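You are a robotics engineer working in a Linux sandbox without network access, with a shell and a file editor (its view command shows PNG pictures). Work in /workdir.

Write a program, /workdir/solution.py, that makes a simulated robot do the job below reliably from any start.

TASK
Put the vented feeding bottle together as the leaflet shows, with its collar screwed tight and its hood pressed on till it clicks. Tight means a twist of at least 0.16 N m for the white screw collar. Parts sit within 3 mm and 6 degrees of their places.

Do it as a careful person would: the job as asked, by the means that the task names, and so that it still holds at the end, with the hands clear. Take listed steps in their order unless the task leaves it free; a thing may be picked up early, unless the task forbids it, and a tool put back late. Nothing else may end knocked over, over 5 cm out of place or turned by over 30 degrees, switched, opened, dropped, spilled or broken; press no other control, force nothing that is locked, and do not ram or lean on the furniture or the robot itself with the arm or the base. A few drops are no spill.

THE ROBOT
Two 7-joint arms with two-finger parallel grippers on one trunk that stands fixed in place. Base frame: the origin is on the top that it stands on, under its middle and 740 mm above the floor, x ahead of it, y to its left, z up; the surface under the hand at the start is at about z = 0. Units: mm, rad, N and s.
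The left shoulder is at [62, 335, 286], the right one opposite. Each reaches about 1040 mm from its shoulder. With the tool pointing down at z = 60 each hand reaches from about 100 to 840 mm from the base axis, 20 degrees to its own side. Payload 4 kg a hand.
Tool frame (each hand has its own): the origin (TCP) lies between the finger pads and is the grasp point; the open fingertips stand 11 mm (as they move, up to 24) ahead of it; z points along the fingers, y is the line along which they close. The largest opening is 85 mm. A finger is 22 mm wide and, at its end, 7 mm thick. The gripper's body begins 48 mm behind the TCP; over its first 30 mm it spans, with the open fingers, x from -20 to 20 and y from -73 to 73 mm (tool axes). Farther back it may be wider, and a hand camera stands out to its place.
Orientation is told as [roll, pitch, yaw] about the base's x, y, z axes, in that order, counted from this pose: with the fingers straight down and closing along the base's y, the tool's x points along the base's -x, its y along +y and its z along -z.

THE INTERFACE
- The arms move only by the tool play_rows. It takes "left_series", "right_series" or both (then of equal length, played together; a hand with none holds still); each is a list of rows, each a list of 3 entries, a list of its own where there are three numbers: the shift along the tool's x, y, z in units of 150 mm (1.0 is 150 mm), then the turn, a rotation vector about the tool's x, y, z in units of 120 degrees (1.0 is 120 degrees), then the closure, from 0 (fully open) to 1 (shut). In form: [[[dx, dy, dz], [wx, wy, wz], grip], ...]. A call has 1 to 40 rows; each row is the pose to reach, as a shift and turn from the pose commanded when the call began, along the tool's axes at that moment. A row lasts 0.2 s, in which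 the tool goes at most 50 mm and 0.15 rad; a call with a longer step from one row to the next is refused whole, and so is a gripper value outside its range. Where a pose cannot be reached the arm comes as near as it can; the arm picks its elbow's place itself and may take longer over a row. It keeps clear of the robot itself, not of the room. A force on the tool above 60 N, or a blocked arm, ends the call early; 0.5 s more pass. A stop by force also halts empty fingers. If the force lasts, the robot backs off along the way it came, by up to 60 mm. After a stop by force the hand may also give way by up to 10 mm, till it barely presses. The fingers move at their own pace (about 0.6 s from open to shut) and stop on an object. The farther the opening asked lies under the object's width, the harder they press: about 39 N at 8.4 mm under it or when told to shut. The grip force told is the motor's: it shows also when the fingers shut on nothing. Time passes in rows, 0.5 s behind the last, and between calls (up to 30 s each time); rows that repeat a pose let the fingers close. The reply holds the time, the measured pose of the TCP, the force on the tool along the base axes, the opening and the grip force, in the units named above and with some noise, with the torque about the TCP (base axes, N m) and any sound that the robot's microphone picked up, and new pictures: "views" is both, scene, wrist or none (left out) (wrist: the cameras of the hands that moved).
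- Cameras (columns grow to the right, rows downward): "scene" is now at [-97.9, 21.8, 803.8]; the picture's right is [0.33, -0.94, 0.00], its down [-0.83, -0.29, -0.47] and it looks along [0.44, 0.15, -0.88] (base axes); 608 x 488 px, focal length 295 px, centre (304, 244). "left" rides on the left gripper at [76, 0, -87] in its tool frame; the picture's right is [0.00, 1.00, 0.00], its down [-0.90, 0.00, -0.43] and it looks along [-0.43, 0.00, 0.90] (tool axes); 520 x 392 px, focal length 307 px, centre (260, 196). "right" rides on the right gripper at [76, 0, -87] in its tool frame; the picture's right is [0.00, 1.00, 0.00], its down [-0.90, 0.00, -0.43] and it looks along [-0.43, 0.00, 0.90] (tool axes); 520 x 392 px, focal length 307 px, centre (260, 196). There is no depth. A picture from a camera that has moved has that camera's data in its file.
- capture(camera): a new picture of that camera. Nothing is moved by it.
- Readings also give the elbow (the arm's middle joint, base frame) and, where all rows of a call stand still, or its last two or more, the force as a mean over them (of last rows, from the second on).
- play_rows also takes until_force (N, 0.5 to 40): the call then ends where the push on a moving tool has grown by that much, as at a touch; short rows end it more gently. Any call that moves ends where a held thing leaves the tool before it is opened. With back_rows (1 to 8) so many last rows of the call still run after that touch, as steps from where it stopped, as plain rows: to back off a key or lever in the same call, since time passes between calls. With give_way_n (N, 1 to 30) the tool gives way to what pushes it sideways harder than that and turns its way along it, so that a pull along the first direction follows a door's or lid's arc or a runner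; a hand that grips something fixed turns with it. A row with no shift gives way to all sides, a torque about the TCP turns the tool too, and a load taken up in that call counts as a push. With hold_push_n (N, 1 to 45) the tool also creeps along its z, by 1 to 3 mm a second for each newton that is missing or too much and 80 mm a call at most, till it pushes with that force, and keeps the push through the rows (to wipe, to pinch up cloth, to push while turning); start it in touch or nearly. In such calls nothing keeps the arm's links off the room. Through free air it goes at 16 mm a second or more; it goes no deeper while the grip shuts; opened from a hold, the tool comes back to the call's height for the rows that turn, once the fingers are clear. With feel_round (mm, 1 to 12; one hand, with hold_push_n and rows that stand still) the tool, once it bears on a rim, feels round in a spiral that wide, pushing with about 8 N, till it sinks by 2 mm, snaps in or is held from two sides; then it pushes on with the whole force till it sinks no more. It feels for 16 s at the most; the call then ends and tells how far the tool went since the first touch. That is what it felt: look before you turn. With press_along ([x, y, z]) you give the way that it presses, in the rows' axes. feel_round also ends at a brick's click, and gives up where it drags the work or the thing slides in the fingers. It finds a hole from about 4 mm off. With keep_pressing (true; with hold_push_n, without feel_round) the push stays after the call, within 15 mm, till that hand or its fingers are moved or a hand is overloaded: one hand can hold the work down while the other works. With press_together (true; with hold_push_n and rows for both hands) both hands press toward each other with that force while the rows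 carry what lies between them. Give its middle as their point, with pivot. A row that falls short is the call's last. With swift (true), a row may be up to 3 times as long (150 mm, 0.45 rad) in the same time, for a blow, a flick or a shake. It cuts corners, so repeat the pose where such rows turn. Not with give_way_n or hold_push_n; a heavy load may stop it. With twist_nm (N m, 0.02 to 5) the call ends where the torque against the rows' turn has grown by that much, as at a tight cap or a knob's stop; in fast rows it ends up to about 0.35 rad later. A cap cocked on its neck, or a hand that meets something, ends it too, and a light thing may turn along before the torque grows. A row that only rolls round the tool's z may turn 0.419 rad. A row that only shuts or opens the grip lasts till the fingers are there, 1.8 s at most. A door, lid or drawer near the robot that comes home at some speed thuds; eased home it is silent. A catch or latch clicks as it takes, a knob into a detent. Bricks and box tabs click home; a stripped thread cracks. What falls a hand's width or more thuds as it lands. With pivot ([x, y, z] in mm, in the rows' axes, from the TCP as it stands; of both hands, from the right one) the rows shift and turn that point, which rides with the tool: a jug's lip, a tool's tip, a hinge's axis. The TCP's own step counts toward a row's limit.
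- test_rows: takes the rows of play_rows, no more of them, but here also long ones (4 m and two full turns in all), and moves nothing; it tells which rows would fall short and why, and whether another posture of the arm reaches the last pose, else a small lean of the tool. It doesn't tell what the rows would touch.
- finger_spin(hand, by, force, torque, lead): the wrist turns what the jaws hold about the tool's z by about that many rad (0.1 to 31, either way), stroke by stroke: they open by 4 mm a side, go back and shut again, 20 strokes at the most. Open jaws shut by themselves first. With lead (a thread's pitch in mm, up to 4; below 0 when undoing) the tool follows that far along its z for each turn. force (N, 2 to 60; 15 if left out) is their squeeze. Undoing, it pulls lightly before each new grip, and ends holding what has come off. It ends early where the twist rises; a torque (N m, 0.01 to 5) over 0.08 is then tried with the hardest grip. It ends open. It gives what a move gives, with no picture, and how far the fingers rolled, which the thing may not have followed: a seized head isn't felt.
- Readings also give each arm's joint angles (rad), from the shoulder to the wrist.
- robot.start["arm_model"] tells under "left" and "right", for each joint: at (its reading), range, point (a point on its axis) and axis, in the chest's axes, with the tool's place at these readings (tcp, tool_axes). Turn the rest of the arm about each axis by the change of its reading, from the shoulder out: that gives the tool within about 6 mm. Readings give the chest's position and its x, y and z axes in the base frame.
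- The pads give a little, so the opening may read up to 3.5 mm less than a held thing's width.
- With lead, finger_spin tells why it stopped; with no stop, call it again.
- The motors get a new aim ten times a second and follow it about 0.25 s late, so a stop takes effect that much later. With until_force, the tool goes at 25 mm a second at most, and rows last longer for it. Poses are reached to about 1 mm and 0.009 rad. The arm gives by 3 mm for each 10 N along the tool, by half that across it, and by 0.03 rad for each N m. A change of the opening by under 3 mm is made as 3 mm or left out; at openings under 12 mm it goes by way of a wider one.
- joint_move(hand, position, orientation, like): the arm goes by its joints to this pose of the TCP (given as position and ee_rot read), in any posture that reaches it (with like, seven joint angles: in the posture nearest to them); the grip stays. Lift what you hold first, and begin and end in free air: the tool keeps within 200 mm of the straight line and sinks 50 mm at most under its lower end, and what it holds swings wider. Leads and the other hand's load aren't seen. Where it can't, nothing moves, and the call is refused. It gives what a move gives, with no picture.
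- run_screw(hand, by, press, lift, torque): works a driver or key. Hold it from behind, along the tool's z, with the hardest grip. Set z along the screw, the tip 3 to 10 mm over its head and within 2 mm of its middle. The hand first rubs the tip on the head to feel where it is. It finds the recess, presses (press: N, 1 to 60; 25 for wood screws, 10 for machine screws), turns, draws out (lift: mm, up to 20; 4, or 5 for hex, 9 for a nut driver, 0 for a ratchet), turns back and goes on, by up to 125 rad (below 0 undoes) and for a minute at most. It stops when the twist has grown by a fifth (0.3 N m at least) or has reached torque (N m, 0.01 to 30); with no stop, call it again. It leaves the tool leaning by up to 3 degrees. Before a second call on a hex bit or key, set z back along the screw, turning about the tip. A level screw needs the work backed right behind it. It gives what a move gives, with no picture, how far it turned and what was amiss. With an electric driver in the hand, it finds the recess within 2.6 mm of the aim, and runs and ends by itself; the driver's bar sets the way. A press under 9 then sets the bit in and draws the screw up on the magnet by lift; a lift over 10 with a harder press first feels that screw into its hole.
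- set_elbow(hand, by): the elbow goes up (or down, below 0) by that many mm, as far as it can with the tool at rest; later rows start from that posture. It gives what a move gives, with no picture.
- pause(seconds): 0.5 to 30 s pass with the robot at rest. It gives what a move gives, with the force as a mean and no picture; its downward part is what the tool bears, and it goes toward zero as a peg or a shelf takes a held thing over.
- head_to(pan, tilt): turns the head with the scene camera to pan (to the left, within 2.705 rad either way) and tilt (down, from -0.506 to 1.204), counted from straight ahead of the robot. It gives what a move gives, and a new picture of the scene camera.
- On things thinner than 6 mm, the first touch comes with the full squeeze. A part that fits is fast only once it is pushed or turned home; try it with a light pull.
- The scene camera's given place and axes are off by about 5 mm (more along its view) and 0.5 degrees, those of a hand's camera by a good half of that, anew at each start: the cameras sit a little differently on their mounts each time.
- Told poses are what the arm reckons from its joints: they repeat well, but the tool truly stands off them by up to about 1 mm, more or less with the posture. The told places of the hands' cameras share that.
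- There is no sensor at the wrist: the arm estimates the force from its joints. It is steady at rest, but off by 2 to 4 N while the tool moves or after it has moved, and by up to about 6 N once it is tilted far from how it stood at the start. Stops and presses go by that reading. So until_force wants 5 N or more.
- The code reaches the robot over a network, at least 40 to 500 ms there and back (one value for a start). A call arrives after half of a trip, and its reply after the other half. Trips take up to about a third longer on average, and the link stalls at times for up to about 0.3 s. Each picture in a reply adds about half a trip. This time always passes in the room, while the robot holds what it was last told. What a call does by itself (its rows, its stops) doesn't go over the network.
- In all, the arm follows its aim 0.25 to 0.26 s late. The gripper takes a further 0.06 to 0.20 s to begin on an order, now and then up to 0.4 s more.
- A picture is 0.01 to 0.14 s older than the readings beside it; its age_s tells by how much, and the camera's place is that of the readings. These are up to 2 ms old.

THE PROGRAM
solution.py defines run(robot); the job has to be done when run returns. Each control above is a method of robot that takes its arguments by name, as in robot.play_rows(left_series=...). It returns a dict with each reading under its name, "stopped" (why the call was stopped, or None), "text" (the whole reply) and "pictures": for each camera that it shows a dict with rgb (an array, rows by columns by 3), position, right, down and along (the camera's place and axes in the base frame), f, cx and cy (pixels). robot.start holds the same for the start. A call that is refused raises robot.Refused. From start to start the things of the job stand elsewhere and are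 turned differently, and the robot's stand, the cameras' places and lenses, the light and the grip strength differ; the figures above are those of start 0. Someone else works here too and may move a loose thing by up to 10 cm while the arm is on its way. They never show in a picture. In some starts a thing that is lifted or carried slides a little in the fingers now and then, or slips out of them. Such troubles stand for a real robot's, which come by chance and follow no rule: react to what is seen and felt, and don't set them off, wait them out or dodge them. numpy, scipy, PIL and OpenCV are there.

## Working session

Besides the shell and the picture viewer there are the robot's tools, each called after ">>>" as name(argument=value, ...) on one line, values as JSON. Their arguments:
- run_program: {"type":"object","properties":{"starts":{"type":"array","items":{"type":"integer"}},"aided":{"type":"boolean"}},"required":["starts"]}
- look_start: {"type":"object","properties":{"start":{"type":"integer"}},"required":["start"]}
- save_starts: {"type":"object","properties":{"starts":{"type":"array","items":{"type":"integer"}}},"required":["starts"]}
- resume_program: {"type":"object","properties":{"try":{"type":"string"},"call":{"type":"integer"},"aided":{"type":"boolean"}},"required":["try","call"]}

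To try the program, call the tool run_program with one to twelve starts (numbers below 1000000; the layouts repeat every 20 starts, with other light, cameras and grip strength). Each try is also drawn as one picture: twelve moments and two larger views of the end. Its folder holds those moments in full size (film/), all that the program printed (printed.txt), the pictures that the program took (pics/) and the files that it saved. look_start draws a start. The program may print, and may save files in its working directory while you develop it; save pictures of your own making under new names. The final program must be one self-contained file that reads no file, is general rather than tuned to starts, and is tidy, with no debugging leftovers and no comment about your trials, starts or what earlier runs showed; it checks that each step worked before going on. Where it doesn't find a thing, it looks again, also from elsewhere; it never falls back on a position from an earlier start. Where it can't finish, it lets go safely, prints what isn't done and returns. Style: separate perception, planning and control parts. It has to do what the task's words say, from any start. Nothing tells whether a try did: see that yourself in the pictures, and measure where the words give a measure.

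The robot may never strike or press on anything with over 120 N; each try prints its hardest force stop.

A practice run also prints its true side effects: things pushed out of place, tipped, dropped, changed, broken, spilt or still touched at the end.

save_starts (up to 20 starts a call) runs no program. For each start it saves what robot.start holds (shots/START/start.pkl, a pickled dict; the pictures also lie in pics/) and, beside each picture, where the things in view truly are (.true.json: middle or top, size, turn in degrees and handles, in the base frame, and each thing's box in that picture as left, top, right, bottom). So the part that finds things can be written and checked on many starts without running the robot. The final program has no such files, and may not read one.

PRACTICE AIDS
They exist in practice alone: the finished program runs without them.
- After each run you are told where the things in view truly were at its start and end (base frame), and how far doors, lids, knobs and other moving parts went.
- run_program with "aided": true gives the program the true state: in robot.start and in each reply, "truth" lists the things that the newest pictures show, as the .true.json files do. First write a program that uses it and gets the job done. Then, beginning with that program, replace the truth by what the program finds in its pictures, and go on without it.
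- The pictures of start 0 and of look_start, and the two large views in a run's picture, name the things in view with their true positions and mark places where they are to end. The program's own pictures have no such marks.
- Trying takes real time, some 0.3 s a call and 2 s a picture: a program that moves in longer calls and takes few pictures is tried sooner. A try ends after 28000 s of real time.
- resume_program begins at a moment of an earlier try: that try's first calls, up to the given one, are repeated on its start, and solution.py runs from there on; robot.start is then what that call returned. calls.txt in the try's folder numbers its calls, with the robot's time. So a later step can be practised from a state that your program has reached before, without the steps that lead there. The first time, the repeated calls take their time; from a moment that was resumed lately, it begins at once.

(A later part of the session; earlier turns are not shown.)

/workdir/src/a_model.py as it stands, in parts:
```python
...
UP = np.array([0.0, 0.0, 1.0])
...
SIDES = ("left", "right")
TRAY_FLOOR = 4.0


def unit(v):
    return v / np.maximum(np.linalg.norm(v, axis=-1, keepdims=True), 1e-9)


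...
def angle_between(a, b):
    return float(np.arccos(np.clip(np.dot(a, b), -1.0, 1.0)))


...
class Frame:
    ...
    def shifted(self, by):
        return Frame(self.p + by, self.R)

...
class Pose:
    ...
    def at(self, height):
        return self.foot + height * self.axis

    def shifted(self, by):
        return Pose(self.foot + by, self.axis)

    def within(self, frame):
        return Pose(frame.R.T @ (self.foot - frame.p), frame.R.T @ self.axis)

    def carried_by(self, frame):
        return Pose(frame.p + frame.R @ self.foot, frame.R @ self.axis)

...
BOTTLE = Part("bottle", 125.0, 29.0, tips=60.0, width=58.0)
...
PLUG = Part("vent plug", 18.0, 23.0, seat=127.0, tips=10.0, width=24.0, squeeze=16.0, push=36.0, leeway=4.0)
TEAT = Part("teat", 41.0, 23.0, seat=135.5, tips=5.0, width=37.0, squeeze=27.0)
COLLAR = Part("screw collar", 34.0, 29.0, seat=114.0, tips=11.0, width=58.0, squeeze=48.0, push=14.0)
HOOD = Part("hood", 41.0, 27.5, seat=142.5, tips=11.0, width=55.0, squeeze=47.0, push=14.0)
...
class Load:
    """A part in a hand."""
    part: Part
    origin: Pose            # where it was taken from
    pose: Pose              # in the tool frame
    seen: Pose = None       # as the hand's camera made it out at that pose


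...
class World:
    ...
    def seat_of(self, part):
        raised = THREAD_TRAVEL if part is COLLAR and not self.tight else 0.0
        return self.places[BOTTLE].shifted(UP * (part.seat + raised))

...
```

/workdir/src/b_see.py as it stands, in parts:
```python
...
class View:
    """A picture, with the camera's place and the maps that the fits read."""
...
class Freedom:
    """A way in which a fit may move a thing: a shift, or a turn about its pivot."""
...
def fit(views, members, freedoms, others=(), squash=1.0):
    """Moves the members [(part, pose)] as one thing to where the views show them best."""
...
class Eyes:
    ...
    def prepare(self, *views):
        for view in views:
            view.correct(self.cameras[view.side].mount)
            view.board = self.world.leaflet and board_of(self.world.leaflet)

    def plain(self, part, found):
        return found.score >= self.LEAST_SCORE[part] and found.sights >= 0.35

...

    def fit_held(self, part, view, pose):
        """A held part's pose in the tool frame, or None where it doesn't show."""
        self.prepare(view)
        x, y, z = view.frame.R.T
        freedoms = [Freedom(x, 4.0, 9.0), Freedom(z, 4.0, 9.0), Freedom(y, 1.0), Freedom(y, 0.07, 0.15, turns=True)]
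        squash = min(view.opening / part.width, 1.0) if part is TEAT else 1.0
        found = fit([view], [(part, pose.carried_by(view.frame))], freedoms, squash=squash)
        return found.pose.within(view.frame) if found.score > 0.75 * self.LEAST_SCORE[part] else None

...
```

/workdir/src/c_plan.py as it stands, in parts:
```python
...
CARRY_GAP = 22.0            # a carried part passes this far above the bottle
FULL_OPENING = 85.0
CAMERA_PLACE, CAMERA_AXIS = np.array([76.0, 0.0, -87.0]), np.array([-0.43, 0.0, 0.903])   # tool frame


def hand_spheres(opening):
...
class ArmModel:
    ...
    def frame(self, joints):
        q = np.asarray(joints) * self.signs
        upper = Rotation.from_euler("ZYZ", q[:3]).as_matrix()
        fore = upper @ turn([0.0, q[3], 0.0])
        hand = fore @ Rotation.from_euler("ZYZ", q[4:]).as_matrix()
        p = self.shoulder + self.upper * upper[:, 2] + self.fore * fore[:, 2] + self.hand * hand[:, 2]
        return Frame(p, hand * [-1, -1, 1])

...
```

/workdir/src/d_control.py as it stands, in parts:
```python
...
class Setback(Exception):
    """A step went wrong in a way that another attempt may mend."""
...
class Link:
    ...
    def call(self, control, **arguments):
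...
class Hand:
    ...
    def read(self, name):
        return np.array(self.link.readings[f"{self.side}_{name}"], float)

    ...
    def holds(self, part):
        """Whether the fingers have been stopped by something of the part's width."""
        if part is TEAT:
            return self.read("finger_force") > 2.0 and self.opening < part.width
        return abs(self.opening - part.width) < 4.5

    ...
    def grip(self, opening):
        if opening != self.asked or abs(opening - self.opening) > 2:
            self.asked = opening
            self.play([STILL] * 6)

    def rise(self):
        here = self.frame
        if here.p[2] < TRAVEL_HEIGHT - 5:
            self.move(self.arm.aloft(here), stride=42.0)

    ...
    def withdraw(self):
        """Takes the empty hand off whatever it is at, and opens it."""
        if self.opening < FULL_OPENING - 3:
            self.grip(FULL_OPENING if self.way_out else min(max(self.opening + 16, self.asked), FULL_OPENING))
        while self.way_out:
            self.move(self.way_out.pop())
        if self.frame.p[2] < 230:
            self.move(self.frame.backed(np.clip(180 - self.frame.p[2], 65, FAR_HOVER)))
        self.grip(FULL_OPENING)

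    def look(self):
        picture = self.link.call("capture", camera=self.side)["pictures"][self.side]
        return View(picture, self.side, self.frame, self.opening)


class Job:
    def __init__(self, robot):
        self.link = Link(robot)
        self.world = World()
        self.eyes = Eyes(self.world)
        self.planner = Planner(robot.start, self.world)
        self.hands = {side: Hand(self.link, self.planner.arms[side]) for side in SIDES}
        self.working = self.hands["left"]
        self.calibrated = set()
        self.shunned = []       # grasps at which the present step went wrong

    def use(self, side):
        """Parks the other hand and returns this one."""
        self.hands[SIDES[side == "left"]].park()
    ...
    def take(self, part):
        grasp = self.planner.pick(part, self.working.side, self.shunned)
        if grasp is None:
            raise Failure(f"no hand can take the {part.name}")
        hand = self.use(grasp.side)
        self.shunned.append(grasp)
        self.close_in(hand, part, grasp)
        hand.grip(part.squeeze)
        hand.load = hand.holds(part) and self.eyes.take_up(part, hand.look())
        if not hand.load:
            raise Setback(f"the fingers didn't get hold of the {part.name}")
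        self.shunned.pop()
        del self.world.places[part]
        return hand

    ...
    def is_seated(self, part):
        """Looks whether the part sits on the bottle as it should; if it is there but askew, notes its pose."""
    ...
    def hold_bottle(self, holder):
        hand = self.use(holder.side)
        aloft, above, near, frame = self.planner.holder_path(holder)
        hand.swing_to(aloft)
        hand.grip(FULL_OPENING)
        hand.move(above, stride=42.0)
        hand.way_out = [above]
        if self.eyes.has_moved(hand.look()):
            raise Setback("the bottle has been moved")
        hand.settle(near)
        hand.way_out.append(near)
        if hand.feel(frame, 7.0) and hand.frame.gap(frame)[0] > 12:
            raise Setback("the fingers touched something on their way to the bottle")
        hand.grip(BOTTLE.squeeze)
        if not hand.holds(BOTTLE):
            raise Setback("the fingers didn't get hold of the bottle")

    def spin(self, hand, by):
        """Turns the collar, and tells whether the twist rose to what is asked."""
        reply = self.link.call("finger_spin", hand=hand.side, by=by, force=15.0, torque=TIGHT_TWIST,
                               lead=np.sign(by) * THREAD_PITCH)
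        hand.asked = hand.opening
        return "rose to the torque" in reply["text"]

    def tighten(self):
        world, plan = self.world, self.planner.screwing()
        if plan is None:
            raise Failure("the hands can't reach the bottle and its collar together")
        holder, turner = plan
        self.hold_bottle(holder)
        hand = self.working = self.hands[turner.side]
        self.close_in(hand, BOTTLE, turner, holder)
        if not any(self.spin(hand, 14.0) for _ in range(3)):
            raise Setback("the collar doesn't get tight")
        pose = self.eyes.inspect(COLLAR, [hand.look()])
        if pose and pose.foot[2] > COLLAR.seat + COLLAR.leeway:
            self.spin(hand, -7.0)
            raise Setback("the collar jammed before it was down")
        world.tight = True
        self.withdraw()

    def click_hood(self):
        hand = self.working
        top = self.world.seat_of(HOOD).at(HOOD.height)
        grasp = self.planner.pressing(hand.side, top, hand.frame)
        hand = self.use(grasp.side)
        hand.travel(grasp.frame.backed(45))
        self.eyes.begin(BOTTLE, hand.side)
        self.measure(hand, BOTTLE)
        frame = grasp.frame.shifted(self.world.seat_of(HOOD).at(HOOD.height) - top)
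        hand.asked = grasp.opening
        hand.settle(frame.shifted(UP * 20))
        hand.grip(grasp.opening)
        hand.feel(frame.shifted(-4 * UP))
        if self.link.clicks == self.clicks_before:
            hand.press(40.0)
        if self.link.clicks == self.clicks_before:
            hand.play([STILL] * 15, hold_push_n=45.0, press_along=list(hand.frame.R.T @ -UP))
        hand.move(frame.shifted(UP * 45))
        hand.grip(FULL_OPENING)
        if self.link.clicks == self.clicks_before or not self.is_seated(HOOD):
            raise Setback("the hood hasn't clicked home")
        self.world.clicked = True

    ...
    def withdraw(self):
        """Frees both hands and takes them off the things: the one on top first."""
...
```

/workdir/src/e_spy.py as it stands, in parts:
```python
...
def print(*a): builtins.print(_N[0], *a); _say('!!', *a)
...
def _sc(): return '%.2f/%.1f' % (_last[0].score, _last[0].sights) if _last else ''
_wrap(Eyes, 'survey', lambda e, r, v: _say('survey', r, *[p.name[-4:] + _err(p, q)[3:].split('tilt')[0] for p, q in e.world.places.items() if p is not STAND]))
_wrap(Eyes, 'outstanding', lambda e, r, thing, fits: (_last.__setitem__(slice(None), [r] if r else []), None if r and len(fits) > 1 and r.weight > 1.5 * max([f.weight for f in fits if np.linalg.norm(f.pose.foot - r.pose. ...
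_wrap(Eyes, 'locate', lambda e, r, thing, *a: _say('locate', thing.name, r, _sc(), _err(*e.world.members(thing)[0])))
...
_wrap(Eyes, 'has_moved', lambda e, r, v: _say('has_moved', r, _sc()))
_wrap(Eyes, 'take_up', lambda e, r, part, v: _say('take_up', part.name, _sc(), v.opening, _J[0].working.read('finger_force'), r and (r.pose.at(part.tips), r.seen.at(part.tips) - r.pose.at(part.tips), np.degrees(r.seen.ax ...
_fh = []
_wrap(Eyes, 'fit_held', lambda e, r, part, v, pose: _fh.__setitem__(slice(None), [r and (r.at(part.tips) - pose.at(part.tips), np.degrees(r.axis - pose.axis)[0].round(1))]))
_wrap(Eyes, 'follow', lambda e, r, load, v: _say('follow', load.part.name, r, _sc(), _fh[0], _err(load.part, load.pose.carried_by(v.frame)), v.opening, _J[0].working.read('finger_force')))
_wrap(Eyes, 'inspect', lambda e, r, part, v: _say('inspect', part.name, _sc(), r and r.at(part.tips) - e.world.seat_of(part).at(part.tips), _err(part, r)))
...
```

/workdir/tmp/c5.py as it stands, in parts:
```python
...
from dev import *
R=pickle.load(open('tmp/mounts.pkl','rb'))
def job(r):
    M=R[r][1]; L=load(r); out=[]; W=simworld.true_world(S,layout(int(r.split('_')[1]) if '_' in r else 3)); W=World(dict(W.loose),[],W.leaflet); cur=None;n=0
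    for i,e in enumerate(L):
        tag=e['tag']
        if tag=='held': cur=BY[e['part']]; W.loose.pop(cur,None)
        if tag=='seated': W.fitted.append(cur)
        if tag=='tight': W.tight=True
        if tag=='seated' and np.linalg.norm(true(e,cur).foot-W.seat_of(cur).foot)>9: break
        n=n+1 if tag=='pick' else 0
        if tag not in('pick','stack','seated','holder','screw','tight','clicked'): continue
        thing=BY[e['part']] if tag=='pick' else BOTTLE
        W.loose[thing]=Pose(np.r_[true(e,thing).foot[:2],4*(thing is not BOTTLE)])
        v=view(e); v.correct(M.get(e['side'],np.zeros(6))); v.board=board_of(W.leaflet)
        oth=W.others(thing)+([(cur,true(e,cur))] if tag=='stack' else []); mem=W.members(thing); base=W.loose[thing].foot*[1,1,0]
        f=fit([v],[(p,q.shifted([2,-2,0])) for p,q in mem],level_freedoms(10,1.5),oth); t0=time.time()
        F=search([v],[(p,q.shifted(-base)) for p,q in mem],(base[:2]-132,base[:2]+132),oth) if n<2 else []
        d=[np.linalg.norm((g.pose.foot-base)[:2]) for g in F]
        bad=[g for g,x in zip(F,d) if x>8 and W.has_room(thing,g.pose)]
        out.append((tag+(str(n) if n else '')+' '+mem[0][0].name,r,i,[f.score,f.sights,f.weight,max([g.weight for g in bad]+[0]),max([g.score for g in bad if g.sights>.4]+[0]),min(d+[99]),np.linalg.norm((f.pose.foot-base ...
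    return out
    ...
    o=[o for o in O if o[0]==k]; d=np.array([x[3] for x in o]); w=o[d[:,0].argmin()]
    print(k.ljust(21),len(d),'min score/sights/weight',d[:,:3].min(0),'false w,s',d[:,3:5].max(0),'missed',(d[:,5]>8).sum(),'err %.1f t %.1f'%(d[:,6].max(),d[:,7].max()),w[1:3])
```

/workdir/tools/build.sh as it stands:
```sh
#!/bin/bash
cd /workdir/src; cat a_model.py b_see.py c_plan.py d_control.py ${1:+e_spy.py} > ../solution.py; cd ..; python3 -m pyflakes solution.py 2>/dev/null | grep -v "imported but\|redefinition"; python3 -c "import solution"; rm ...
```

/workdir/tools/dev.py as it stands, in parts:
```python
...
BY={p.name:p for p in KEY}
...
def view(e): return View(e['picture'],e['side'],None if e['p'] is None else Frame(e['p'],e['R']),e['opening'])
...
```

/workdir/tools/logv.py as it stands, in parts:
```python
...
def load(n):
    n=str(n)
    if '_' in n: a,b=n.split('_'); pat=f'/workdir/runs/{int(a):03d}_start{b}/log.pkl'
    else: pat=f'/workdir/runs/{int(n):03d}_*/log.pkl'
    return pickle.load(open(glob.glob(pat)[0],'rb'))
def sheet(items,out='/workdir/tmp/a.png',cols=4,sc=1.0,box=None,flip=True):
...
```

```bash
cd /workdir; cat > tools/nv.py <<'E'
import sys; sys.path.insert(0,'/workdir/tools')
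from logv import *
# nv.py RUN n1,n2,... [cols scale box]
L=load(sys.argv[1]); ns=[int(x) for x in sys.argv[2].split(',')]
box=tuple(map(int,sys.argv[5].split(','))) if len(sys.argv)>5 else None
it=[]
for n in ns:
    e=min(L,key=lambda e:abs(e['n']-n)); im=e['picture']['rgb'].astype(float); im=np.clip(im*min(2.5,215/np.percentile(im,99)),0,255).astype(np.uint8)
    it.append((f"{e['n']} {e['tag'][-1]}",im)); print(e['n'],e['p'].round(1),e['opening'],{k:(t['centre'],t['tilt']) for k,t in e['now'].items() if k in('bottle','tube','plug','teat','collar','hood')})
sheet(it,cols=int(sys.argv[3]) if len(sys.argv)>3 else 4,sc=float(sys.argv[4]) if len(sys.argv)>4 else .8,box=box)
E
python3 tools/nv.py 21_4 89,91,106,109 4 1.8 130,20,390,280; sed -n 88,94p runs/021_start4/calls.txt
```

```text
89 [257.   17.7  31.5] 53.2 {'bottle': ([225.0, 123.0, 63.0], 0), 'tube': ([224.0, 122.0, 73.0], 0), 'plug': ([225.0, 123.0, 136.0], 0), 'teat': ([258.0, 17.0, 25.0], 0), 'collar': ([282.0, -55.0, 21.0], 0), 'hood': ([240.0, -118.0, 25.0], 0)}
91 [256.8  17.4  31.6] 24.8 {'bottle': ([225.0, 123.0, 63.0], 0), 'tube': ([224.0, 122.0, 73.0], 0), 'plug': ([225.0, 123.0, 136.0], 0), 'teat': ([258.0, 16.0, 25.0], 0), 'collar': ([282.0, -55.0, 21.0], 0), 'hood': ([240.0, -118.0, 25.0], 0)}
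106 [256.7  17.   32.2] 26.7 {'bottle': ([225.0, 123.0, 63.0], 0), 'tube': ([224.0, 122.0, 73.0], 0), 'plug': ([225.0, 123.0, 136.0], 0), 'teat': ([257.0, 16.0, 25.0], 0), 'collar': ([282.0, -55.0, 21.0], 0), 'hood': ([240.0, -118.0, 25.0], 0)}
109 [179.4 155.8 195. ] 26.7 {'bottle': ([225.0, 123.0, 63.0], 0), 'tube': ([224.0, 122.0, 73.0], 0), 'plug': ([225.0, 123.0, 136.0], 0), 'teat': ([180.0, 155.0, 187.0], 0), 'collar': ([282.0, -55.0, 21.0], 0), 'hood': ([240.0, -118.0, 25.0], 0)}
88 185.1 s play_rows
89 185.2 s capture
90 188.1 s play_rows
91 188.2 s capture
92 190.1 s play_rows
93 192.3 s play_rows
94 193.9 s play_rows
```

View /workdir/tmp/a.png

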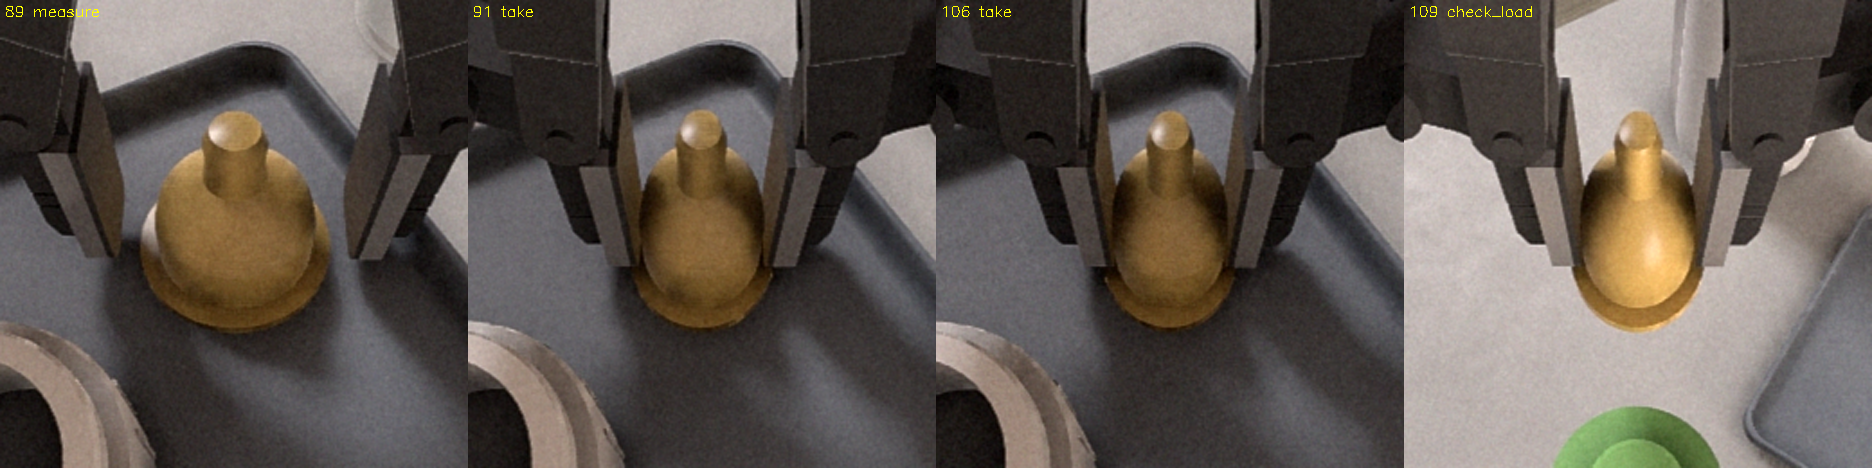

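```bash
cd /workdir; cat > solution.py <<'E'
def run(robot):
    z=[0,0,0]
    def g(w,n): return robot.play_rows(right_series=[[z,z,1-w/85]]*n)
    for w in (27,27,24,30):
        r=g(w,6); out=[(round(r['t'],1),r['right_gripper_width'],r['right_finger_force'])]
        for i in range(6):
            r=robot.pause(seconds=0.5) if i%2 else g(w,1); out.append((round(r['t'],1),r['right_gripper_width'],r['right_finger_force']))
        print(w,out)
        g(53,6)
    print(list(r.keys()))
E
```

```text
(no output)
```

>>> resume_program(try="021_start4", call=89)

```text
start 4: the program ran to its end; ended at 226 s after 32 calls; force stops 0; side effects: none; picture: runs/022_start4/film.png
truly, at the start (base frame, mm): wide-neck feeding bottle middle [225.0, 123.0, 63.0], turned -121.0 degrees; blue vent tube middle [246.0, 331.0, 65.0], turned -69.0 degrees; green vent plug middle [258.0, 260.0, 13.0], turned -69.0 degrees; yellow latex teat middle [258.0, 17.0, 25.0], turned -98.0 degrees; white screw collar middle [282.0, -55.0, 21.0], turned -98.0 degrees; blue teat hood middle [240.0, -118.0, 25.0], turned -98.0 degrees; feeding bottle leaflet middle [534.0, 17.0, 133.0], turned -88.0 degrees; teat parts tray middle [264.0, -53.0, 7.0], turned -98.0 degrees; vent parts tray middle [250.0, 295.0, 32.0], turned -69.0 degrees
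truly, at the end (base frame, mm): wide-neck feeding bottle middle [225.0, 123.0, 63.0], turned -121.0 degrees; blue vent tube middle [224.0, 122.0, 73.0], turned -69.0 degrees; green vent plug middle [225.0, 123.0, 136.0], turned -64.0 degrees; yellow latex teat middle [258.0, 16.0, 25.0], turned -86.0 degrees; white screw collar middle [282.0, -55.0, 21.0], turned -98.0 degrees; blue teat hood middle [240.0, -118.0, 25.0], turned -98.0 degrees; teat parts tray middle [265.0, -52.0, 7.0], turned -98.0 degrees; feeding bottle leaflet middle [534.0, 17.0, 133.0], turned -88.0 degrees; vent parts tray middle [250.0, 295.0, 32.0], turned -69.0 degrees
27 [(187.2, 28.9, 22.6), (188.4, 32.4, 27.7), (189.5, 30.8, 23.7), (190.7, 28.4, 20.8), (191.8, 28.1, 19.7), (192.9, 29.2, 24.6), (194.0, 28.9, 23.4)]
27 [(198.5, 28.9, 8.0), (199.3, 28.9, 8.2), (200.4, 28.9, 8.0), (201.2, 28.9, 8.7), (202.3, 28.9, 8.1), (203.1, 28.9, 8.3), (204.3, 28.9, 8.3)]
24 [(208.7, 26.5, 14.2), (209.5, 26.5, 14.5), (210.6, 26.5, 14.8), (211.4, 26.5, 13.7), (212.5, 26.5, 14.7), (213.3, 26.5, 14.6), (214.4, 26.5, 14.7)]
30 [(218.6, 30.8, 4.0), (219.4, 30.8, 3.8), (220.5, 30.8, 3.8), (221.3, 30.8, 4.0), (222.4, 30.8, 3.9), (223.2, 30.8, 4.1), (224.4, 30.8, 3.8)]
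['stopped', 'text', 't', 'left_position', 'left_ee_rot', 'left_wrist_force', 'left_mean force', 'left_moment', 'left_gripper_width', 'left_finger_force', 'left_joint angles', 'left_elbow', 'right_position', 'right_ee_rot', 'right_wrist_force', 'right_mean force', 'right_moment', 'right_gripper_width', 'right_finger_force', 'right_joint angles', 'right_elbow', 'chest position', 'chest axes', 'head pan, tilt', 'pictures']
```

```bash
cd /workdir; cat > solution.py <<'E'
def run(robot):
    z=[0,0,0]
    def g(ws): return robot.play_rows(right_series=[[z,z,1-w/85] for w in ws])
    for ws in ([44,44,40,40,36,36,33,33,30,30,27,27,27],[27]*6,[27]*6,[27]*6,[44,44,40,40,36,36,33,33,30,30,27,27,27],[27]*6,[27]*6):
        r=g(ws); out=[(r['right_gripper_width'],r['right_finger_force'])]
        for i in range(3):
            r=robot.pause(seconds=0.5); out.append((r['right_gripper_width'],r['right_finger_force']))
        print(len(ws),out)
        g([53]*6)
E
```

```text
(no output)
```

>>> resume_program(try="021_start4", call=89)

```text
start 4: the program ran to its end; ended at 246 s after 35 calls; force stops 0; side effects: none; picture: runs/023_start4/film.png
truly, at the start (base frame, mm): wide-neck feeding bottle middle [225.0, 123.0, 63.0], turned -121.0 degrees; blue vent tube middle [246.0, 331.0, 65.0], turned -69.0 degrees; green vent plug middle [258.0, 260.0, 13.0], turned -69.0 degrees; yellow latex teat middle [258.0, 17.0, 25.0], turned -98.0 degrees; white screw collar middle [282.0, -55.0, 21.0], turned -98.0 degrees; blue teat hood middle [240.0, -118.0, 25.0], turned -98.0 degrees; feeding bottle leaflet middle [534.0, 17.0, 133.0], turned -88.0 degrees; teat parts tray middle [264.0, -53.0, 7.0], turned -98.0 degrees; vent parts tray middle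 [250.0, 295.0, 32.0], turned -69.0 degrees
truly, at the end (base frame, mm): wide-neck feeding bottle middle [225.0, 123.0, 63.0], turned -121.0 degrees; blue vent tube middle [224.0, 122.0, 73.0], turned -69.0 degrees; green vent plug middle [225.0, 123.0, 136.0], turned -64.0 degrees; yellow latex teat middle [258.0, 15.0, 25.0], turned -90.0 degrees; white screw collar middle [282.0, -55.0, 21.0], turned -98.0 degrees; blue teat hood middle [240.0, -118.0, 25.0], turned -98.0 degrees; teat parts tray middle [265.0, -53.0, 7.0], turned -98.0 degrees; feeding bottle leaflet middle [534.0, 17.0, 133.0], turned -88.0 degrees; vent parts tray middle [250.0, 295.0, 32.0], turned -69.0 degrees
13 [(27.5, 11.4), (28.4, 15.8), (30.8, 5.4), (29.7, 0.1)]
6 [(28.9, 7.6), (28.9, 8.4), (28.9, 8.0), (28.9, 8.0)]
6 [(24.3, 35.1), (27.3, 33.1), (27.3, 24.1), (27.5, 10.4)]
6 [(25.1, 0.1), (25.1, 39.4), (27.5, 11.4), (28.1, 13.6)]
13 [(28.9, 8.3), (28.9, 8.1), (28.9, 8.4), (28.9, 7.7)]
6 [(28.1, 19.9), (27.3, 15.5), (27.5, 11.6), (30.5, 17.8)]
6 [(25.1, 39.7), (27.5, 12.3), (28.9, 17.2), (30.8, 9.5)]
```

```bash
cd /workdir; cat > solution.py <<'E'
import numpy as np
def run(robot):
    z=[0,0,0]
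    def g(ws): return robot.play_rows(right_series=[[z,z,1-w/85] for w in ws])
    for w in (32,30,28.5,24,21):
        res=[]
        for k in range(6):
            r=g([w]*6); out=[(r['right_gripper_width'],r['right_finger_force'])]
            for i in range(3):
                r=robot.pause(seconds=0.5); out.append((r['right_gripper_width'],r['right_finger_force']))
            out=np.array(out); res.append('%.1f/%.0f~%.0f'%(*out.mean(0),np.ptp(out[:,1])))
            g([53]*6)
        print(w,res)
E
```

```text
(no output)
```

>>> resume_program(try="021_start4", call=89)

```text
start 4: the program ran to its end; ended at 416 s after 150 calls; force stops 0; side effects: none; picture: runs/024_start4/film.png
truly, at the start (base frame, mm): wide-neck feeding bottle middle [225.0, 123.0, 63.0], turned -121.0 degrees; blue vent tube middle [246.0, 331.0, 65.0], turned -69.0 degrees; green vent plug middle [258.0, 260.0, 13.0], turned -69.0 degrees; yellow latex teat middle [258.0, 17.0, 25.0], turned -98.0 degrees; white screw collar middle [282.0, -55.0, 21.0], turned -98.0 degrees; blue teat hood middle [240.0, -118.0, 25.0], turned -98.0 degrees; feeding bottle leaflet middle [534.0, 17.0, 133.0], turned -88.0 degrees; teat parts tray middle [264.0, -53.0, 7.0], turned -98.0 degrees; vent parts tray middle [250.0, 295.0, 32.0], turned -69.0 degrees
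truly, at the end (base frame, mm): wide-neck feeding bottle middle [225.0, 123.0, 63.0], turned -121.0 degrees; blue vent tube middle [224.0, 122.0, 73.0], turned -69.0 degrees; green vent plug middle [225.0, 123.0, 136.0], turned -64.0 degrees; yellow latex teat middle [258.0, 17.0, 25.0], turned -111.0 degrees; white screw collar middle [282.0, -55.0, 21.0], turned -98.0 degrees; blue teat hood middle [240.0, -118.0, 25.0], turned -98.0 degrees; teat parts tray middle [264.0, -53.0, 7.0], turned -98.0 degrees; feeding bottle leaflet middle [534.0, 17.0, 133.0], turned -88.0 degrees; vent parts tray middle [250.0, 295.0, 32.0], turned -69.0 degrees
32 ['30.5/5~1', '32.8/3~0', '32.4/3~1', '30.8/4~1', '32.4/3~0', '31.6/4~0']
30 ['29.7/7~1', '29.2/7~0', '31.3/4~1', '30.8/5~1', '30.8/5~1', '30.8/4~1']
28.5 ['30.8/20~9', '28.9/8~1', '29.7/6~0', '28.1/9~1', '28.1/10~1', '28.1/10~0']
24 ['26.5/15~1', '25.9/16~1', '26.5/16~1', '25.9/16~0', '26.5/14~1', '27.6/19~21']
21 ['24.3/26~1', '24.3/26~0', '24.0/26~0', '24.0/27~1', '24.0/26~1', '24.0/26~1']
```

```bash
cd /workdir; export OMP_NUM_THREADS=1 OPENBLAS_NUM_THREADS=1; sed -i 's/W\.loose/W.places/g' tmp/c5.py; python3 - <<'E'
s=open('/workdir/tmp/c5.py').read()
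s=s.replace("        if tag not in('pick'","        if (BY.get(e['part']) if tag=='pick' else ([BOTTLE]+W.fitted)[-1]) not in (COLLAR,HOOD): continue\n        if tag not in('pick'")
s=s.replace("R=pickle.load","""import inspect,textwrap
src=open('src/b_see.py').read(); a=src.index('    def edge_map'); b=src.index('    def hues'); c=src.index('    def response'); d=src.index('class Outline')
code=textwrap.dedent(src[a:b]+src[c:d]).replace('(1.0, 0.004) if faint else (0.7, 0.04)','{0:(.7,.04),1:(1.,.004),2:(%s)}[faint]'%sys.argv[1]).replace('faint=part is BOTTLE','faint=1 if part is BOTTLE else 2 if part in (COLLAR,HOOD) else 0')
ns=dict(globals()); exec(code,ns); View.edge_map=ns['edge_map']; View.response=ns['response']
R=pickle.load""").replace("'err %.1f t %.1f'%(d[:,6].max(),d[:,7].max())","'err %.2f'%np.median(d[:,6])").replace("'missed',(d[:,5]>8).sum(),","")
open('/workdir/tmp/c6.py','w').write(s)
E
for v in .7,.04 .8,.015 .9,.006; do echo $v; python3 tmp/c6.py $v | grep -v "pick[2456]" | cut -c1-110; done
```

```text
.7,.04
clicked hood          10 min score/sights/weight [0.55 0.56 0.31] false w,s [0.16 0.3 ] err 1.04 ('20_7', 58)
holder screw collar   20 min score/sights/weight [0.22 0.38 0.1 ] false w,s [0.19 0.34] err 1.46 ('20_9', 42)
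pick1 hood            10 min score/sights/weight [0.61 1.   0.4 ] false w,s [0.16 0.24] err 0.79 ('20_9', 48)
pick1 screw collar    10 min score/sights/weight [0.66 1.   0.44] false w,s [0.12 0.18] err 0.49 ('19', 31)
pick3 hood            10 min score/sights/weight [0.52 1.   0.35] false w,s [0. 0.] err 0.95 ('20_17', 53)
pick3 screw collar    10 min score/sights/weight [0.55 1.   0.37] false w,s [0. 0.] err 0.52 ('20_8', 37)
screw screw collar    10 min score/sights/weight [0.5  0.67 0.29] false w,s [0.15 0.31] err 0.96 ('20_12', 45)
seated hood           10 min score/sights/weight [0.55 0.56 0.31] false w,s [0.19 0.32] err 0.82 ('20_7', 57)
seated screw collar   10 min score/sights/weight [0.49 0.66 0.28] false w,s [0.15 0.29] err 0.72 ('19', 38)
stack screw collar    10 min score/sights/weight [0.5  0.63 0.3 ] false w,s [0.14 0.25] err 0.83 ('20_0', 52)
tight screw collar    10 min score/sights/weight [0.51 0.66 0.29] false w,s [0.14 0.3 ] err 1.01 ('20_0', 47)
.8,.015
clicked hood          10 min score/sights/weight [0.71 0.56 0.4 ] false w,s [0.21 0.36] err 1.11 ('20_7', 58)
holder screw collar   20 min score/sights/weight [0.26 0.38 0.11] false w,s [0.21 0.4 ] err 1.53 ('20_8', 44)
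pick1 hood            10 min score/sights/weight [0.78 1.   0.52] false w,s [0.21 0.31] err 0.92 ('20_1', 49)
pick1 screw collar    10 min score/sights/weight [0.76 1.   0.51] false w,s [0.16 0.24] err 0.53 ('19', 31)
pick3 hood            10 min score/sights/weight [0.67 1.   0.45] false w,s [0. 0.] err 0.98 ('20_17', 53)
pick3 screw collar    10 min score/sights/weight [0.66 1.   0.44] false w,s [0. 0.] err 0.57 ('19', 33)
screw screw collar    10 min score/sights/weight [0.58 0.67 0.34] false w,s [0.19 0.41] err 1.20 ('19', 41)
seated hood           10 min score/sights/weight [0.71 0.56 0.4 ] false w,s [0.25 0.43] err 0.98 ('20_7', 57)
seated screw collar   10 min score/sights/weight [0.6  0.66 0.34] false w,s [0.19 0.38] err 0.66 ('19', 38)
stack screw collar    10 min score/sights/weight [0.61 0.63 0.37] false w,s [0.17 0.32] err 0.88 ('20_0', 52)
tight screw collar    10 min score/sights/weight [0.63 0.66 0.36] false w,s [0.17 0.37] err 1.14 ('20_0', 47)
.9,.006
clicked hood          10 min score/sights/weight [0.81 0.56 0.46] false w,s [0.26 0.45] err 1.11 ('20_7', 58)
holder screw collar   20 min score/sights/weight [0.25 0.38 0.11] false w,s [0.28 0.52] err 1.86 ('20_8', 44)
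pick1 hood            10 min score/sights/weight [0.89 1.   0.59] false w,s [0.24 0.35] err 1.00 ('20_1', 49)
pick1 screw collar    10 min score/sights/weight [0.82 1.   0.54] false w,s [0.19 0.29] err 0.65 ('19', 31)
pick3 hood            10 min score/sights/weight [0.79 1.   0.52] false w,s [0. 0.] err 1.51 ('20_17', 53)
pick3 screw collar    10 min score/sights/weight [0.72 1.   0.48] false w,s [0. 0.] err 0.58 ('19', 33)
screw screw collar    10 min score/sights/weight [0.64 0.67 0.37] false w,s [0.23 0.47] err 1.23 ('19', 41)
seated hood           10 min score/sights/weight [0.8  0.56 0.45] false w,s [0.29 0.51] err 1.04 ('20_7', 57)
seated screw collar   10 min score/sights/weight [0.67 0.66 0.38] false w,s [0.23 0.45] err 0.77 ('19', 38)
stack screw collar    10 min score/sights/weight [0.68 0.63 0.41] false w,s [0.21 0.38] err 0.88 ('20_0', 52)
tight screw collar    10 min score/sights/weight [0.7  0.66 0.4 ] false w,s [0.19 0.41] err 0.97 ('20_7', 49)
```

```bash
cd /workdir; python3 - <<'E'
p='src/a_model.py'; s=open(p).read()
s=s.replace("width=37.0, squeeze=27.0","width=37.0, squeeze=30.0")
s=s.replace("    seen: Pose = None       # as the hand's camera made it out at that pose\n","    bias: np.ndarray        # how far off that the hand's camera makes it out\n")
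s=s.replace("TRAY_FLOOR = 4.0\n","FULL_OPENING = 85.0\nCAMERA_PLACE, CAMERA_AXIS = np.array([76.0, 0.0, -87.0]), np.array([-0.43, 0.0, 0.903])   # tool frame\nTRAY_FLOOR = 4.0\n")
open(p,'w').write(s)
p='src/c_plan.py'; s=open(p).read()
s=s.replace("FULL_OPENING = 85.0\nCAMERA_PLACE, CAMERA_AXIS = np.array([76.0, 0.0, -87.0]), np.array([-0.43, 0.0, 0.903])   # tool frame\n","")
open(p,'w').write(s)
p='src/b_see.py'; s=open(p).read()
old=s[s.index("    def fit_held(self"):]
new='''    def fit_held(self, part, view, pose, tilting=False):
        """A held part's pose in the tool frame, or None where it doesn't show."""
        self.prepare(view)
        x, y, z = view.frame.R.T
        freedoms = [Freedom(x, 4.0, 9.0), Freedom(z, 4.0, 9.0), Freedom(y, 1.0)]
        freedoms += [Freedom(y, 0.07, 0.15, turns=True)] * tilting
        squash = min(view.opening / part.width, 1.0) if part is TEAT else 1.0
        found = fit([view], [(part, pose.carried_by(view.frame))], freedoms, squash=squash)
        return found.pose.within(view.frame) if found.score > 0.75 * self.LEAST_SCORE[part] else None

    def take_up(self, part, view):
        """The load of a hand that has just shut on a part, and thereby centred it."""
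        origin = self.world.places[part]
        pose = origin.within(view.frame)
        seen = self.fit_held(part, view, pose.shifted([0, -pose.at(part.tips)[1], 0]))
        if seen is None:
            return None
        off = seen.foot - pose.foot
        return Load(part, origin, pose.shifted(off * [0, 1, 0]), np.clip(off * [1, 0, 1], -2.5, 2.5))

    def follow(self, load, view):
        """Notes how the load has slid or turned in the fingers. Tells whether it is still seen there."""
        part, expected = load.part, load.pose.shifted(load.bias)
        seen = self.fit_held(part, view, expected, tilting=True)
        turned = seen is not None and angle_between(seen.axis, expected.axis) > np.radians(3.0)
        if seen is not None and not turned:
            seen = self.fit_held(part, view, expected)
        if seen is None:
            return False
        slide, ray = seen.at(part.tips) - expected.at(part.tips), unit(expected.at(part.tips) - CAMERA_PLACE)
        if turned or abs(slide @ ray) > 3.0 or abs(np.cross(slide, ray)[1]) > 0.9:
            load.pose = seen.shifted(-load.bias)
        else:
            load.pose = load.pose.shifted(slide * [0, 1, 0])
        return True

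    def inspect(self, part, views):
        """The pose of a part that should be on the bottle, or None where it isn't seen there."""
        world = self.world
        self.prepare(*views)
        x, y, _ = np.eye(3)
        freedoms = [Freedom(x, 3.0, 9.0), Freedom(y, 3.0, 9.0), Freedom(UP, 3.0, 9.0),
                    Freedom(x, 0.03, turns=True), Freedom(y, 0.03, turns=True)]
        others = [(TEAT, world.seat_of(TEAT))] * (part is COLLAR)
        found = fit(views, [(part, world.seat_of(part))], freedoms, others)
        return found.pose if self.plain(part, found) else None
'''
s=s.replace(old,new); open(p,'w').write(s)

p='src/d_control.py'; s=open(p).read()
s=s.replace('''            return self.read("finger_force") > 2.0 and self.opening < part.width''','''            return 1.2 < self.read("finger_force") and self.opening < part.width''')
s=s.replace('''    def rise(self):''','''    def take_hold(self, part):
        """Shuts the fingers, and tells whether they hold the part with a steady force."""
        self.grip(part.squeeze)
        force = self.read("finger_force")
        self.link.call("pause", seconds=0.5)
        return self.holds(part) and abs(self.read("finger_force") - force) < 2 + 0.12 * force

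    def rise(self):''')
s=s.replace('''        hand.grip(part.squeeze)
        hand.load = hand.holds(part) and self.eyes.take_up(part, hand.look())
''','''        hand.load = self.eyes.take_up(part, hand.look()) if hand.take_hold(part) else None
''')
s=s.replace('''        hand.grip(BOTTLE.squeeze)
        if not hand.holds(BOTTLE):''','''        if not hand.take_hold(BOTTLE):''')
old=s[s.index("        if not any(self.spin(hand, 14.0)"):s.index("    def click_hood")]
new='''        if self.jammed:
            self.spin(hand, -7.0)
        if not any(self.spin(hand, 14.0) for _ in range(3)):
            raise Setback("the collar doesn't get tight")
        world.tight = True
        hand.withdraw()
        self.jammed = not self.is_seated(COLLAR)
        if self.jammed:
            world.tight = False
            raise Setback("the collar got tight before it was down")
        self.withdraw()

'''
s=s.replace(old,new)
s=s.replace("        self.shunned = []       # grasps at which the present step went wrong\n","        self.shunned = []       # grasps at which the present step went wrong\n        self.jammed = False\n        self.clicks_before = 0\n")
s=s.replace('''        if self.frame.p[2] < 230:
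''','''        if self.frame.p[2] < 205:
''')
open(p,'w').write(s)
p='src/e_spy.py'; s=open(p).read()
s=s.replace("r and (r.pose.at(part.tips), r.seen.at(part.tips) - r.pose.at(part.tips), np.degrees(r.seen.axis - r.pose.axis)[0].round(1))","r and r.pose.at(part.tips), r and r.bias")
s=s.replace("lambda e, r, part, v, pose: _fh.__setitem__(slice(None), [r and (r.at(part.tips) - pose.at(part.tips), np.degrees(r.axis - pose.axis)[0].round(1))])","lambda e, r, part, v, pose, tilting=False: _fh.append(r and np.r_[r.at(part.tips) - pose.at(part.tips), np.degrees(r.axis - pose.axis)[0]])")
s=s.replace("_sc(), _fh[0],","_sc(), *_fh[-2:],").replace("round(f.weight, 2)","round(float(f.weight), 2)")
open(p,'w').write(s)
E
tools/build.sh spy
```

```text
1615 solution.py
```

>>> run_program(starts=[5,6,10,11,13,14,15,19], aided=true)

```text
start 5: the program ran to its end; ended at 530 s after 240 calls; force stops 0; side effects: none; picture: runs/025_start5/film.png
truly, at the start (base frame, mm): wide-neck feeding bottle middle [130.0, 130.0, 63.0], turned -78.0 degrees; blue vent tube middle [201.0, 337.0, 65.0], turned -89.0 degrees; green vent plug middle [187.0, 266.0, 13.0], turned -89.0 degrees; yellow latex teat middle [189.0, -4.0, 25.0], turned -65.0 degrees; white screw collar middle [248.0, -52.0, 21.0], turned -65.0 degrees; blue teat hood middle [246.0, -128.0, 25.0], turned -65.0 degrees; feeding bottle leaflet middle [508.0, 105.0, 133.0], turned -93.0 degrees; teat parts tray middle [231.0, -60.0, 7.0], turned -65.0 degrees
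truly, at the end (base frame, mm): wide-neck feeding bottle middle [129.0, 129.0, 63.0], turned -78.0 degrees; yellow latex teat middle [130.0, 130.0, 156.0], turned -63.0 degrees; white screw collar middle [129.0, 129.0, 131.0], turned -66.0 degrees; blue teat hood middle [129.0, 129.0, 163.0], turned -74.0 degrees; vent parts tray middle [191.0, 302.0, 32.0], turned -89.0 degrees; teat parts tray middle [231.0, -59.0, 7.0], turned -65.0 degrees
41 Another attempt is needed: the bottle is not where it was.
239 The bottle is put together: the collar is tight and the hood has clicked.

start 6: the program ran to its end; ended at 688 s after 291 calls; force stops 0; side effects: none; picture: runs/025_start6/film.png
truly, at the start (base frame, mm): wide-neck feeding bottle middle [234.0, 103.0, 63.0], turned -82.0 degrees; blue vent tube middle [228.0, 281.0, 65.0], turned -87.0 degrees; green vent plug middle [216.0, 210.0, 13.0], turned -87.0 degrees; yellow latex teat middle [240.0, 2.0, 25.0], turned -93.0 degrees; white screw collar middle [269.0, -68.0, 21.0], turned -93.0 degrees; blue teat hood middle [232.0, -134.0, 25.0], turned -93.0 degrees; feeding bottle leaflet middle [508.0, 165.0, 133.0], turned -75.0 degrees; teat parts tray middle [251.0, -67.0, 7.0], turned -93.0 degrees; vent parts tray middle [220.0, 245.0, 32.0], turned -87.0 degrees
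truly, at the end (base frame, mm): wide-neck feeding bottle middle [233.0, 103.0, 63.0], turned -83.0 degrees; yellow latex teat middle [233.0, 103.0, 156.0], turned 79.0 degrees; white screw collar middle [233.0, 103.0, 131.0], turned -93.0 degrees; blue teat hood middle [233.0, 103.0, 163.0], turned -92.0 degrees; vent parts tray middle [220.0, 245.0, 32.0], turned -87.0 degrees; feeding bottle leaflet middle [508.0, 165.0, 133.0], turned -75.0 degrees; teat parts tray middle [250.0, -67.0, 7.0], turned -93.0 degrees
98 Another attempt is needed: the teat has been moved.
115 Another attempt is needed: the teat is not where it was.
208 Another attempt is needed: the collar got tight before it was down.
290 The bottle is put together: the collar is tight and the hood has clicked.

start 10: the program ran to its end; ended at 473 s after 209 calls; force stops 0; side effects: none; picture: runs/025_start10/film.png
truly, at the start (base frame, mm): wide-neck feeding bottle middle [244.0, 10.0, 63.0], turned -89.0 degrees; blue vent tube middle [220.0, 213.0, 65.0], turned -55.0 degrees; green vent plug middle [248.0, 146.0, 13.0], turned -55.0 degrees; yellow latex teat middle [256.0, -92.0, 25.0], turned -86.0 degrees; white screw collar middle [293.0, -158.0, 21.0], turned -86.0 degrees; blue teat hood middle [264.0, -228.0, 25.0], turned -86.0 degrees; feeding bottle leaflet middle [490.0, -96.0, 133.0], turned -96.0 degrees; teat parts tray middle [275.0, -159.0, 7.0], turned -86.0 degrees; vent parts tray middle [232.0, 178.0, 32.0], turned -55.0 degrees
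truly, at the end (base frame, mm): wide-neck feeding bottle middle [245.0, 9.0, 63.0], turned -88.0 degrees; yellow latex teat middle [244.0, 9.0, 156.0], turned -90.0 degrees; white screw collar middle [245.0, 9.0, 131.0], turned -86.0 degrees; blue teat hood middle [245.0, 9.0, 163.0], turned -86.0 degrees; feeding bottle leaflet middle [490.0, -96.0, 133.0], turned -96.0 degrees; vent parts tray middle [232.0, 178.0, 32.0], turned -55.0 degrees; teat parts tray middle [275.0, -160.0, 7.0], turned -86.0 degrees
208 The bottle is put together: the collar is tight and the hood has clicked.

start 11: the program ran to its end; ended at 490 s after 216 calls; force stops 0; side effects: none; picture: runs/025_start11/film.png
truly, at the start (base frame, mm): wide-neck feeding bottle middle [220.0, 60.0, 63.0], turned -90.0 degrees; blue vent tube middle [295.0, 239.0, 65.0], turned -104.0 degrees; green vent plug middle [263.0, 175.0, 13.0], turned -104.0 degrees; yellow latex teat middle [252.0, -42.0, 25.0], turned -80.0 degrees; white screw collar middle [297.0, -103.0, 21.0], turned -80.0 degrees; blue teat hood middle [276.0, -176.0, 25.0], turned -80.0 degrees; feeding bottle leaflet middle [510.0, -4.0, 133.0], turned -95.0 degrees; teat parts tray middle [279.0, -107.0, 7.0], turned -80.0 degrees; vent parts tray middle [277.0, 207.0, 32.0], turned -104.0 degrees
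truly, at the end (base frame, mm): wide-neck feeding bottle middle [219.0, 61.0, 63.0], turned -91.0 degrees; yellow latex teat middle [219.0, 62.0, 156.0], turned -81.0 degrees; white screw collar middle [219.0, 61.0, 131.0], turned -81.0 degrees; blue teat hood middle [219.0, 61.0, 163.0], turned -80.0 degrees; vent parts tray middle [277.0, 207.0, 32.0], turned -104.0 degrees; teat parts tray middle [279.0, -107.0, 7.0], turned -80.0 degrees; feeding bottle leaflet middle [510.0, -4.0, 133.0], turned -95.0 degrees
215 The bottle is put together: the collar is tight and the hood has clicked.

start 13: the program ran to its end; ended at 479 s after 217 calls; force stops 0; side effects: none; picture: runs/025_start13/film.png
truly, at the start (base frame, mm): wide-neck feeding bottle middle [197.0, 7.0, 63.0], turned -102.0 degrees; blue vent tube middle [293.0, 186.0, 65.0], turned -98.0 degrees; green vent plug middle [268.0, 119.0, 13.0], turned -98.0 degrees; yellow latex teat middle [239.0, -99.0, 25.0], turned -104.0 degrees; white screw collar middle [254.0, -173.0, 21.0], turned -104.0 degrees; blue teat hood middle [206.0, -231.0, 25.0], turned -104.0 degrees; feeding bottle leaflet middle [542.0, -35.0, 133.0], turned -84.0 degrees; vent parts tray middle [278.0, 153.0, 32.0], turned -98.0 degrees; teat parts tray middle [237.0, -169.0, 7.0], turned -104.0 degrees
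truly, at the end (base frame, mm): wide-neck feeding bottle middle [197.0, 8.0, 63.0], turned -102.0 degrees; blue vent tube middle [197.0, 7.0, 73.0], turned -94.0 degrees; yellow latex teat middle [197.0, 7.0, 156.0], turned -101.0 degrees; white screw collar middle [197.0, 8.0, 131.0], turned -126.0 degrees; blue teat hood middle [197.0, 8.0, 163.0], turned -104.0 degrees; vent parts tray middle [278.0, 153.0, 32.0], turned -98.0 degrees; teat parts tray middle [237.0, -169.0, 7.0], turned -104.0 degrees; feeding bottle leaflet middle [542.0, -35.0, 133.0], turned -84.0 degrees
solution.py:399: RuntimeWarning: Mean of empty slice.
  self.view, self.part, self.share = view, part, shown.mean()
  ret = ret.dtype.type(ret / rcount)
216 The bottle is put together: the collar is tight and the hood has clicked.

start 14: the program ran to its end; ended at 555 s after 232 calls; force stops 0; side effects: none; picture: runs/025_start14/film.png
truly, at the start (base frame, mm): wide-neck feeding bottle middle [213.0, 71.0, 63.0], turned -96.0 degrees; blue vent tube middle [314.0, 244.0, 65.0], turned -88.0 degrees; green vent plug middle [302.0, 173.0, 13.0], turned -88.0 degrees; yellow latex teat middle [230.0, -49.0, 25.0], turned -92.0 degrees; white screw collar middle [261.0, -118.0, 21.0], turned -92.0 degrees; blue teat hood middle [226.0, -185.0, 25.0], turned -92.0 degrees; feeding bottle leaflet middle [532.0, -35.0, 133.0], turned -79.0 degrees; teat parts tray middle [243.0, -117.0, 7.0], turned -92.0 degrees; vent parts tray middle [305.0, 209.0, 32.0], turned -88.0 degrees
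truly, at the end (base frame, mm): wide-neck feeding bottle middle [214.0, 71.0, 63.0], turned -97.0 degrees; yellow latex teat middle [213.0, 72.0, 156.0], turned 157.0 degrees; white screw collar middle [214.0, 71.0, 131.0], turned -93.0 degrees; blue teat hood middle [214.0, 71.0, 163.0], turned -92.0 degrees; vent parts tray middle [305.0, 209.0, 32.0], turned -88.0 degrees; teat parts tray middle [243.0, -117.0, 7.0], turned -92.0 degrees; feeding bottle leaflet middle [532.0, -35.0, 133.0], turned -79.0 degrees
99 Another attempt is needed: the fingers didn't get hold of the teat.
231 The bottle is put together: the collar is tight and the hood has clicked.

start 15: the program ran to its end; ended at 713 s after 273 calls; force stops 0; side effects: none; picture: runs/025_start15/film.png
truly, at the start (base frame, mm): wide-neck feeding bottle middle [540.0, -80.0, 63.0], turned 0.0 degrees; blue vent tube middle [355.0, -114.0, 65.0], turned 21.0 degrees; green vent plug middle [426.0, -104.0, 13.0], turned 21.0 degrees; yellow latex teat middle [631.0, -81.0, 25.0], turned 3.0 degrees; white screw collar middle [697.0, -45.0, 21.0], turned 3.0 degrees; blue teat hood middle [767.0, -74.0, 25.0], turned 3.0 degrees; feeding bottle leaflet middle [438.0, 178.0, 133.0], turned -12.0 degrees; vent parts tray middle [391.0, -111.0, 32.0], turned 21.0 degrees; teat parts tray middle [698.0, -63.0, 7.0], turned 3.0 degrees
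truly, at the end (base frame, mm): wide-neck feeding bottle middle [538.0, -85.0, 63.0], turned -8.0 degrees; yellow latex teat middle [539.0, -84.0, 156.0], turned -5.0 degrees; white screw collar middle [538.0, -85.0, 131.0], turned -4.0 degrees; blue teat hood middle [538.0, -85.0, 163.0], turned 3.0 degrees; vent parts tray middle [391.0, -111.0, 32.0], turned 21.0 degrees; feeding bottle leaflet middle [438.0, 178.0, 133.0], turned -12.0 degrees; teat parts tray middle [698.0, -63.0, 7.0], turned 3.0 degrees
132 Another attempt is needed: the bottle has been moved.
139 Another attempt is needed: the bottle has been moved.
146 Another attempt is needed: the bottle has been moved.
153 Another attempt is needed: the bottle has been moved.
160 Another attempt is needed: the bottle has been moved.
194 Another attempt is needed: the collar got tight before it was down.
272 The bottle is put together: the collar is tight and the hood has clicked.

start 19: the program ran to its end; ended at 477 s after 195 calls; force stops 0; side effects: none; picture: runs/025_start19/film.png
truly, at the start (base frame, mm): wide-neck feeding bottle middle [282.0, 145.0, 63.0], turned -81.0 degrees; blue vent tube middle [295.0, 333.0, 65.0], turned -89.0 degrees; green vent plug middle [280.0, 263.0, 13.0], turned -89.0 degrees; yellow latex teat middle [272.0, -2.0, 25.0], turned -96.0 degrees; white screw collar middle [298.0, -73.0, 21.0], turned -96.0 degrees; blue teat hood middle [258.0, -137.0, 25.0], turned -96.0 degrees; feeding bottle leaflet middle [557.0, 174.0, 133.0], turned -90.0 degrees; teat parts tray middle [280.0, -71.0, 7.0], turned -96.0 degrees; vent parts tray middle [285.0, 298.0, 32.0], turned -89.0 degrees
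truly, at the end (base frame, mm): wide-neck feeding bottle middle [279.0, 147.0, 63.0], turned -83.0 degrees; yellow latex teat middle [279.0, 147.0, 156.0], turned -154.0 degrees; white screw collar middle [279.0, 147.0, 131.0], turned -94.0 degrees; blue teat hood middle [258.0, -137.0, 25.0], turned -96.0 degrees; vent parts tray middle [285.0, 298.0, 32.0], turned -89.0 degrees; feeding bottle leaflet middle [557.0, 174.0, 133.0], turned -90.0 degrees; teat parts tray middle [280.0, -71.0, 7.0], turned -96.0 degrees
116 Another attempt is needed: the fingers touched something on their way to the screw collar.
189 Another attempt is needed: the hood is not where it was.
195 Stopped, because no hand can take the hood. Not done: the hood is not fitted; the hood has not clicked.
```

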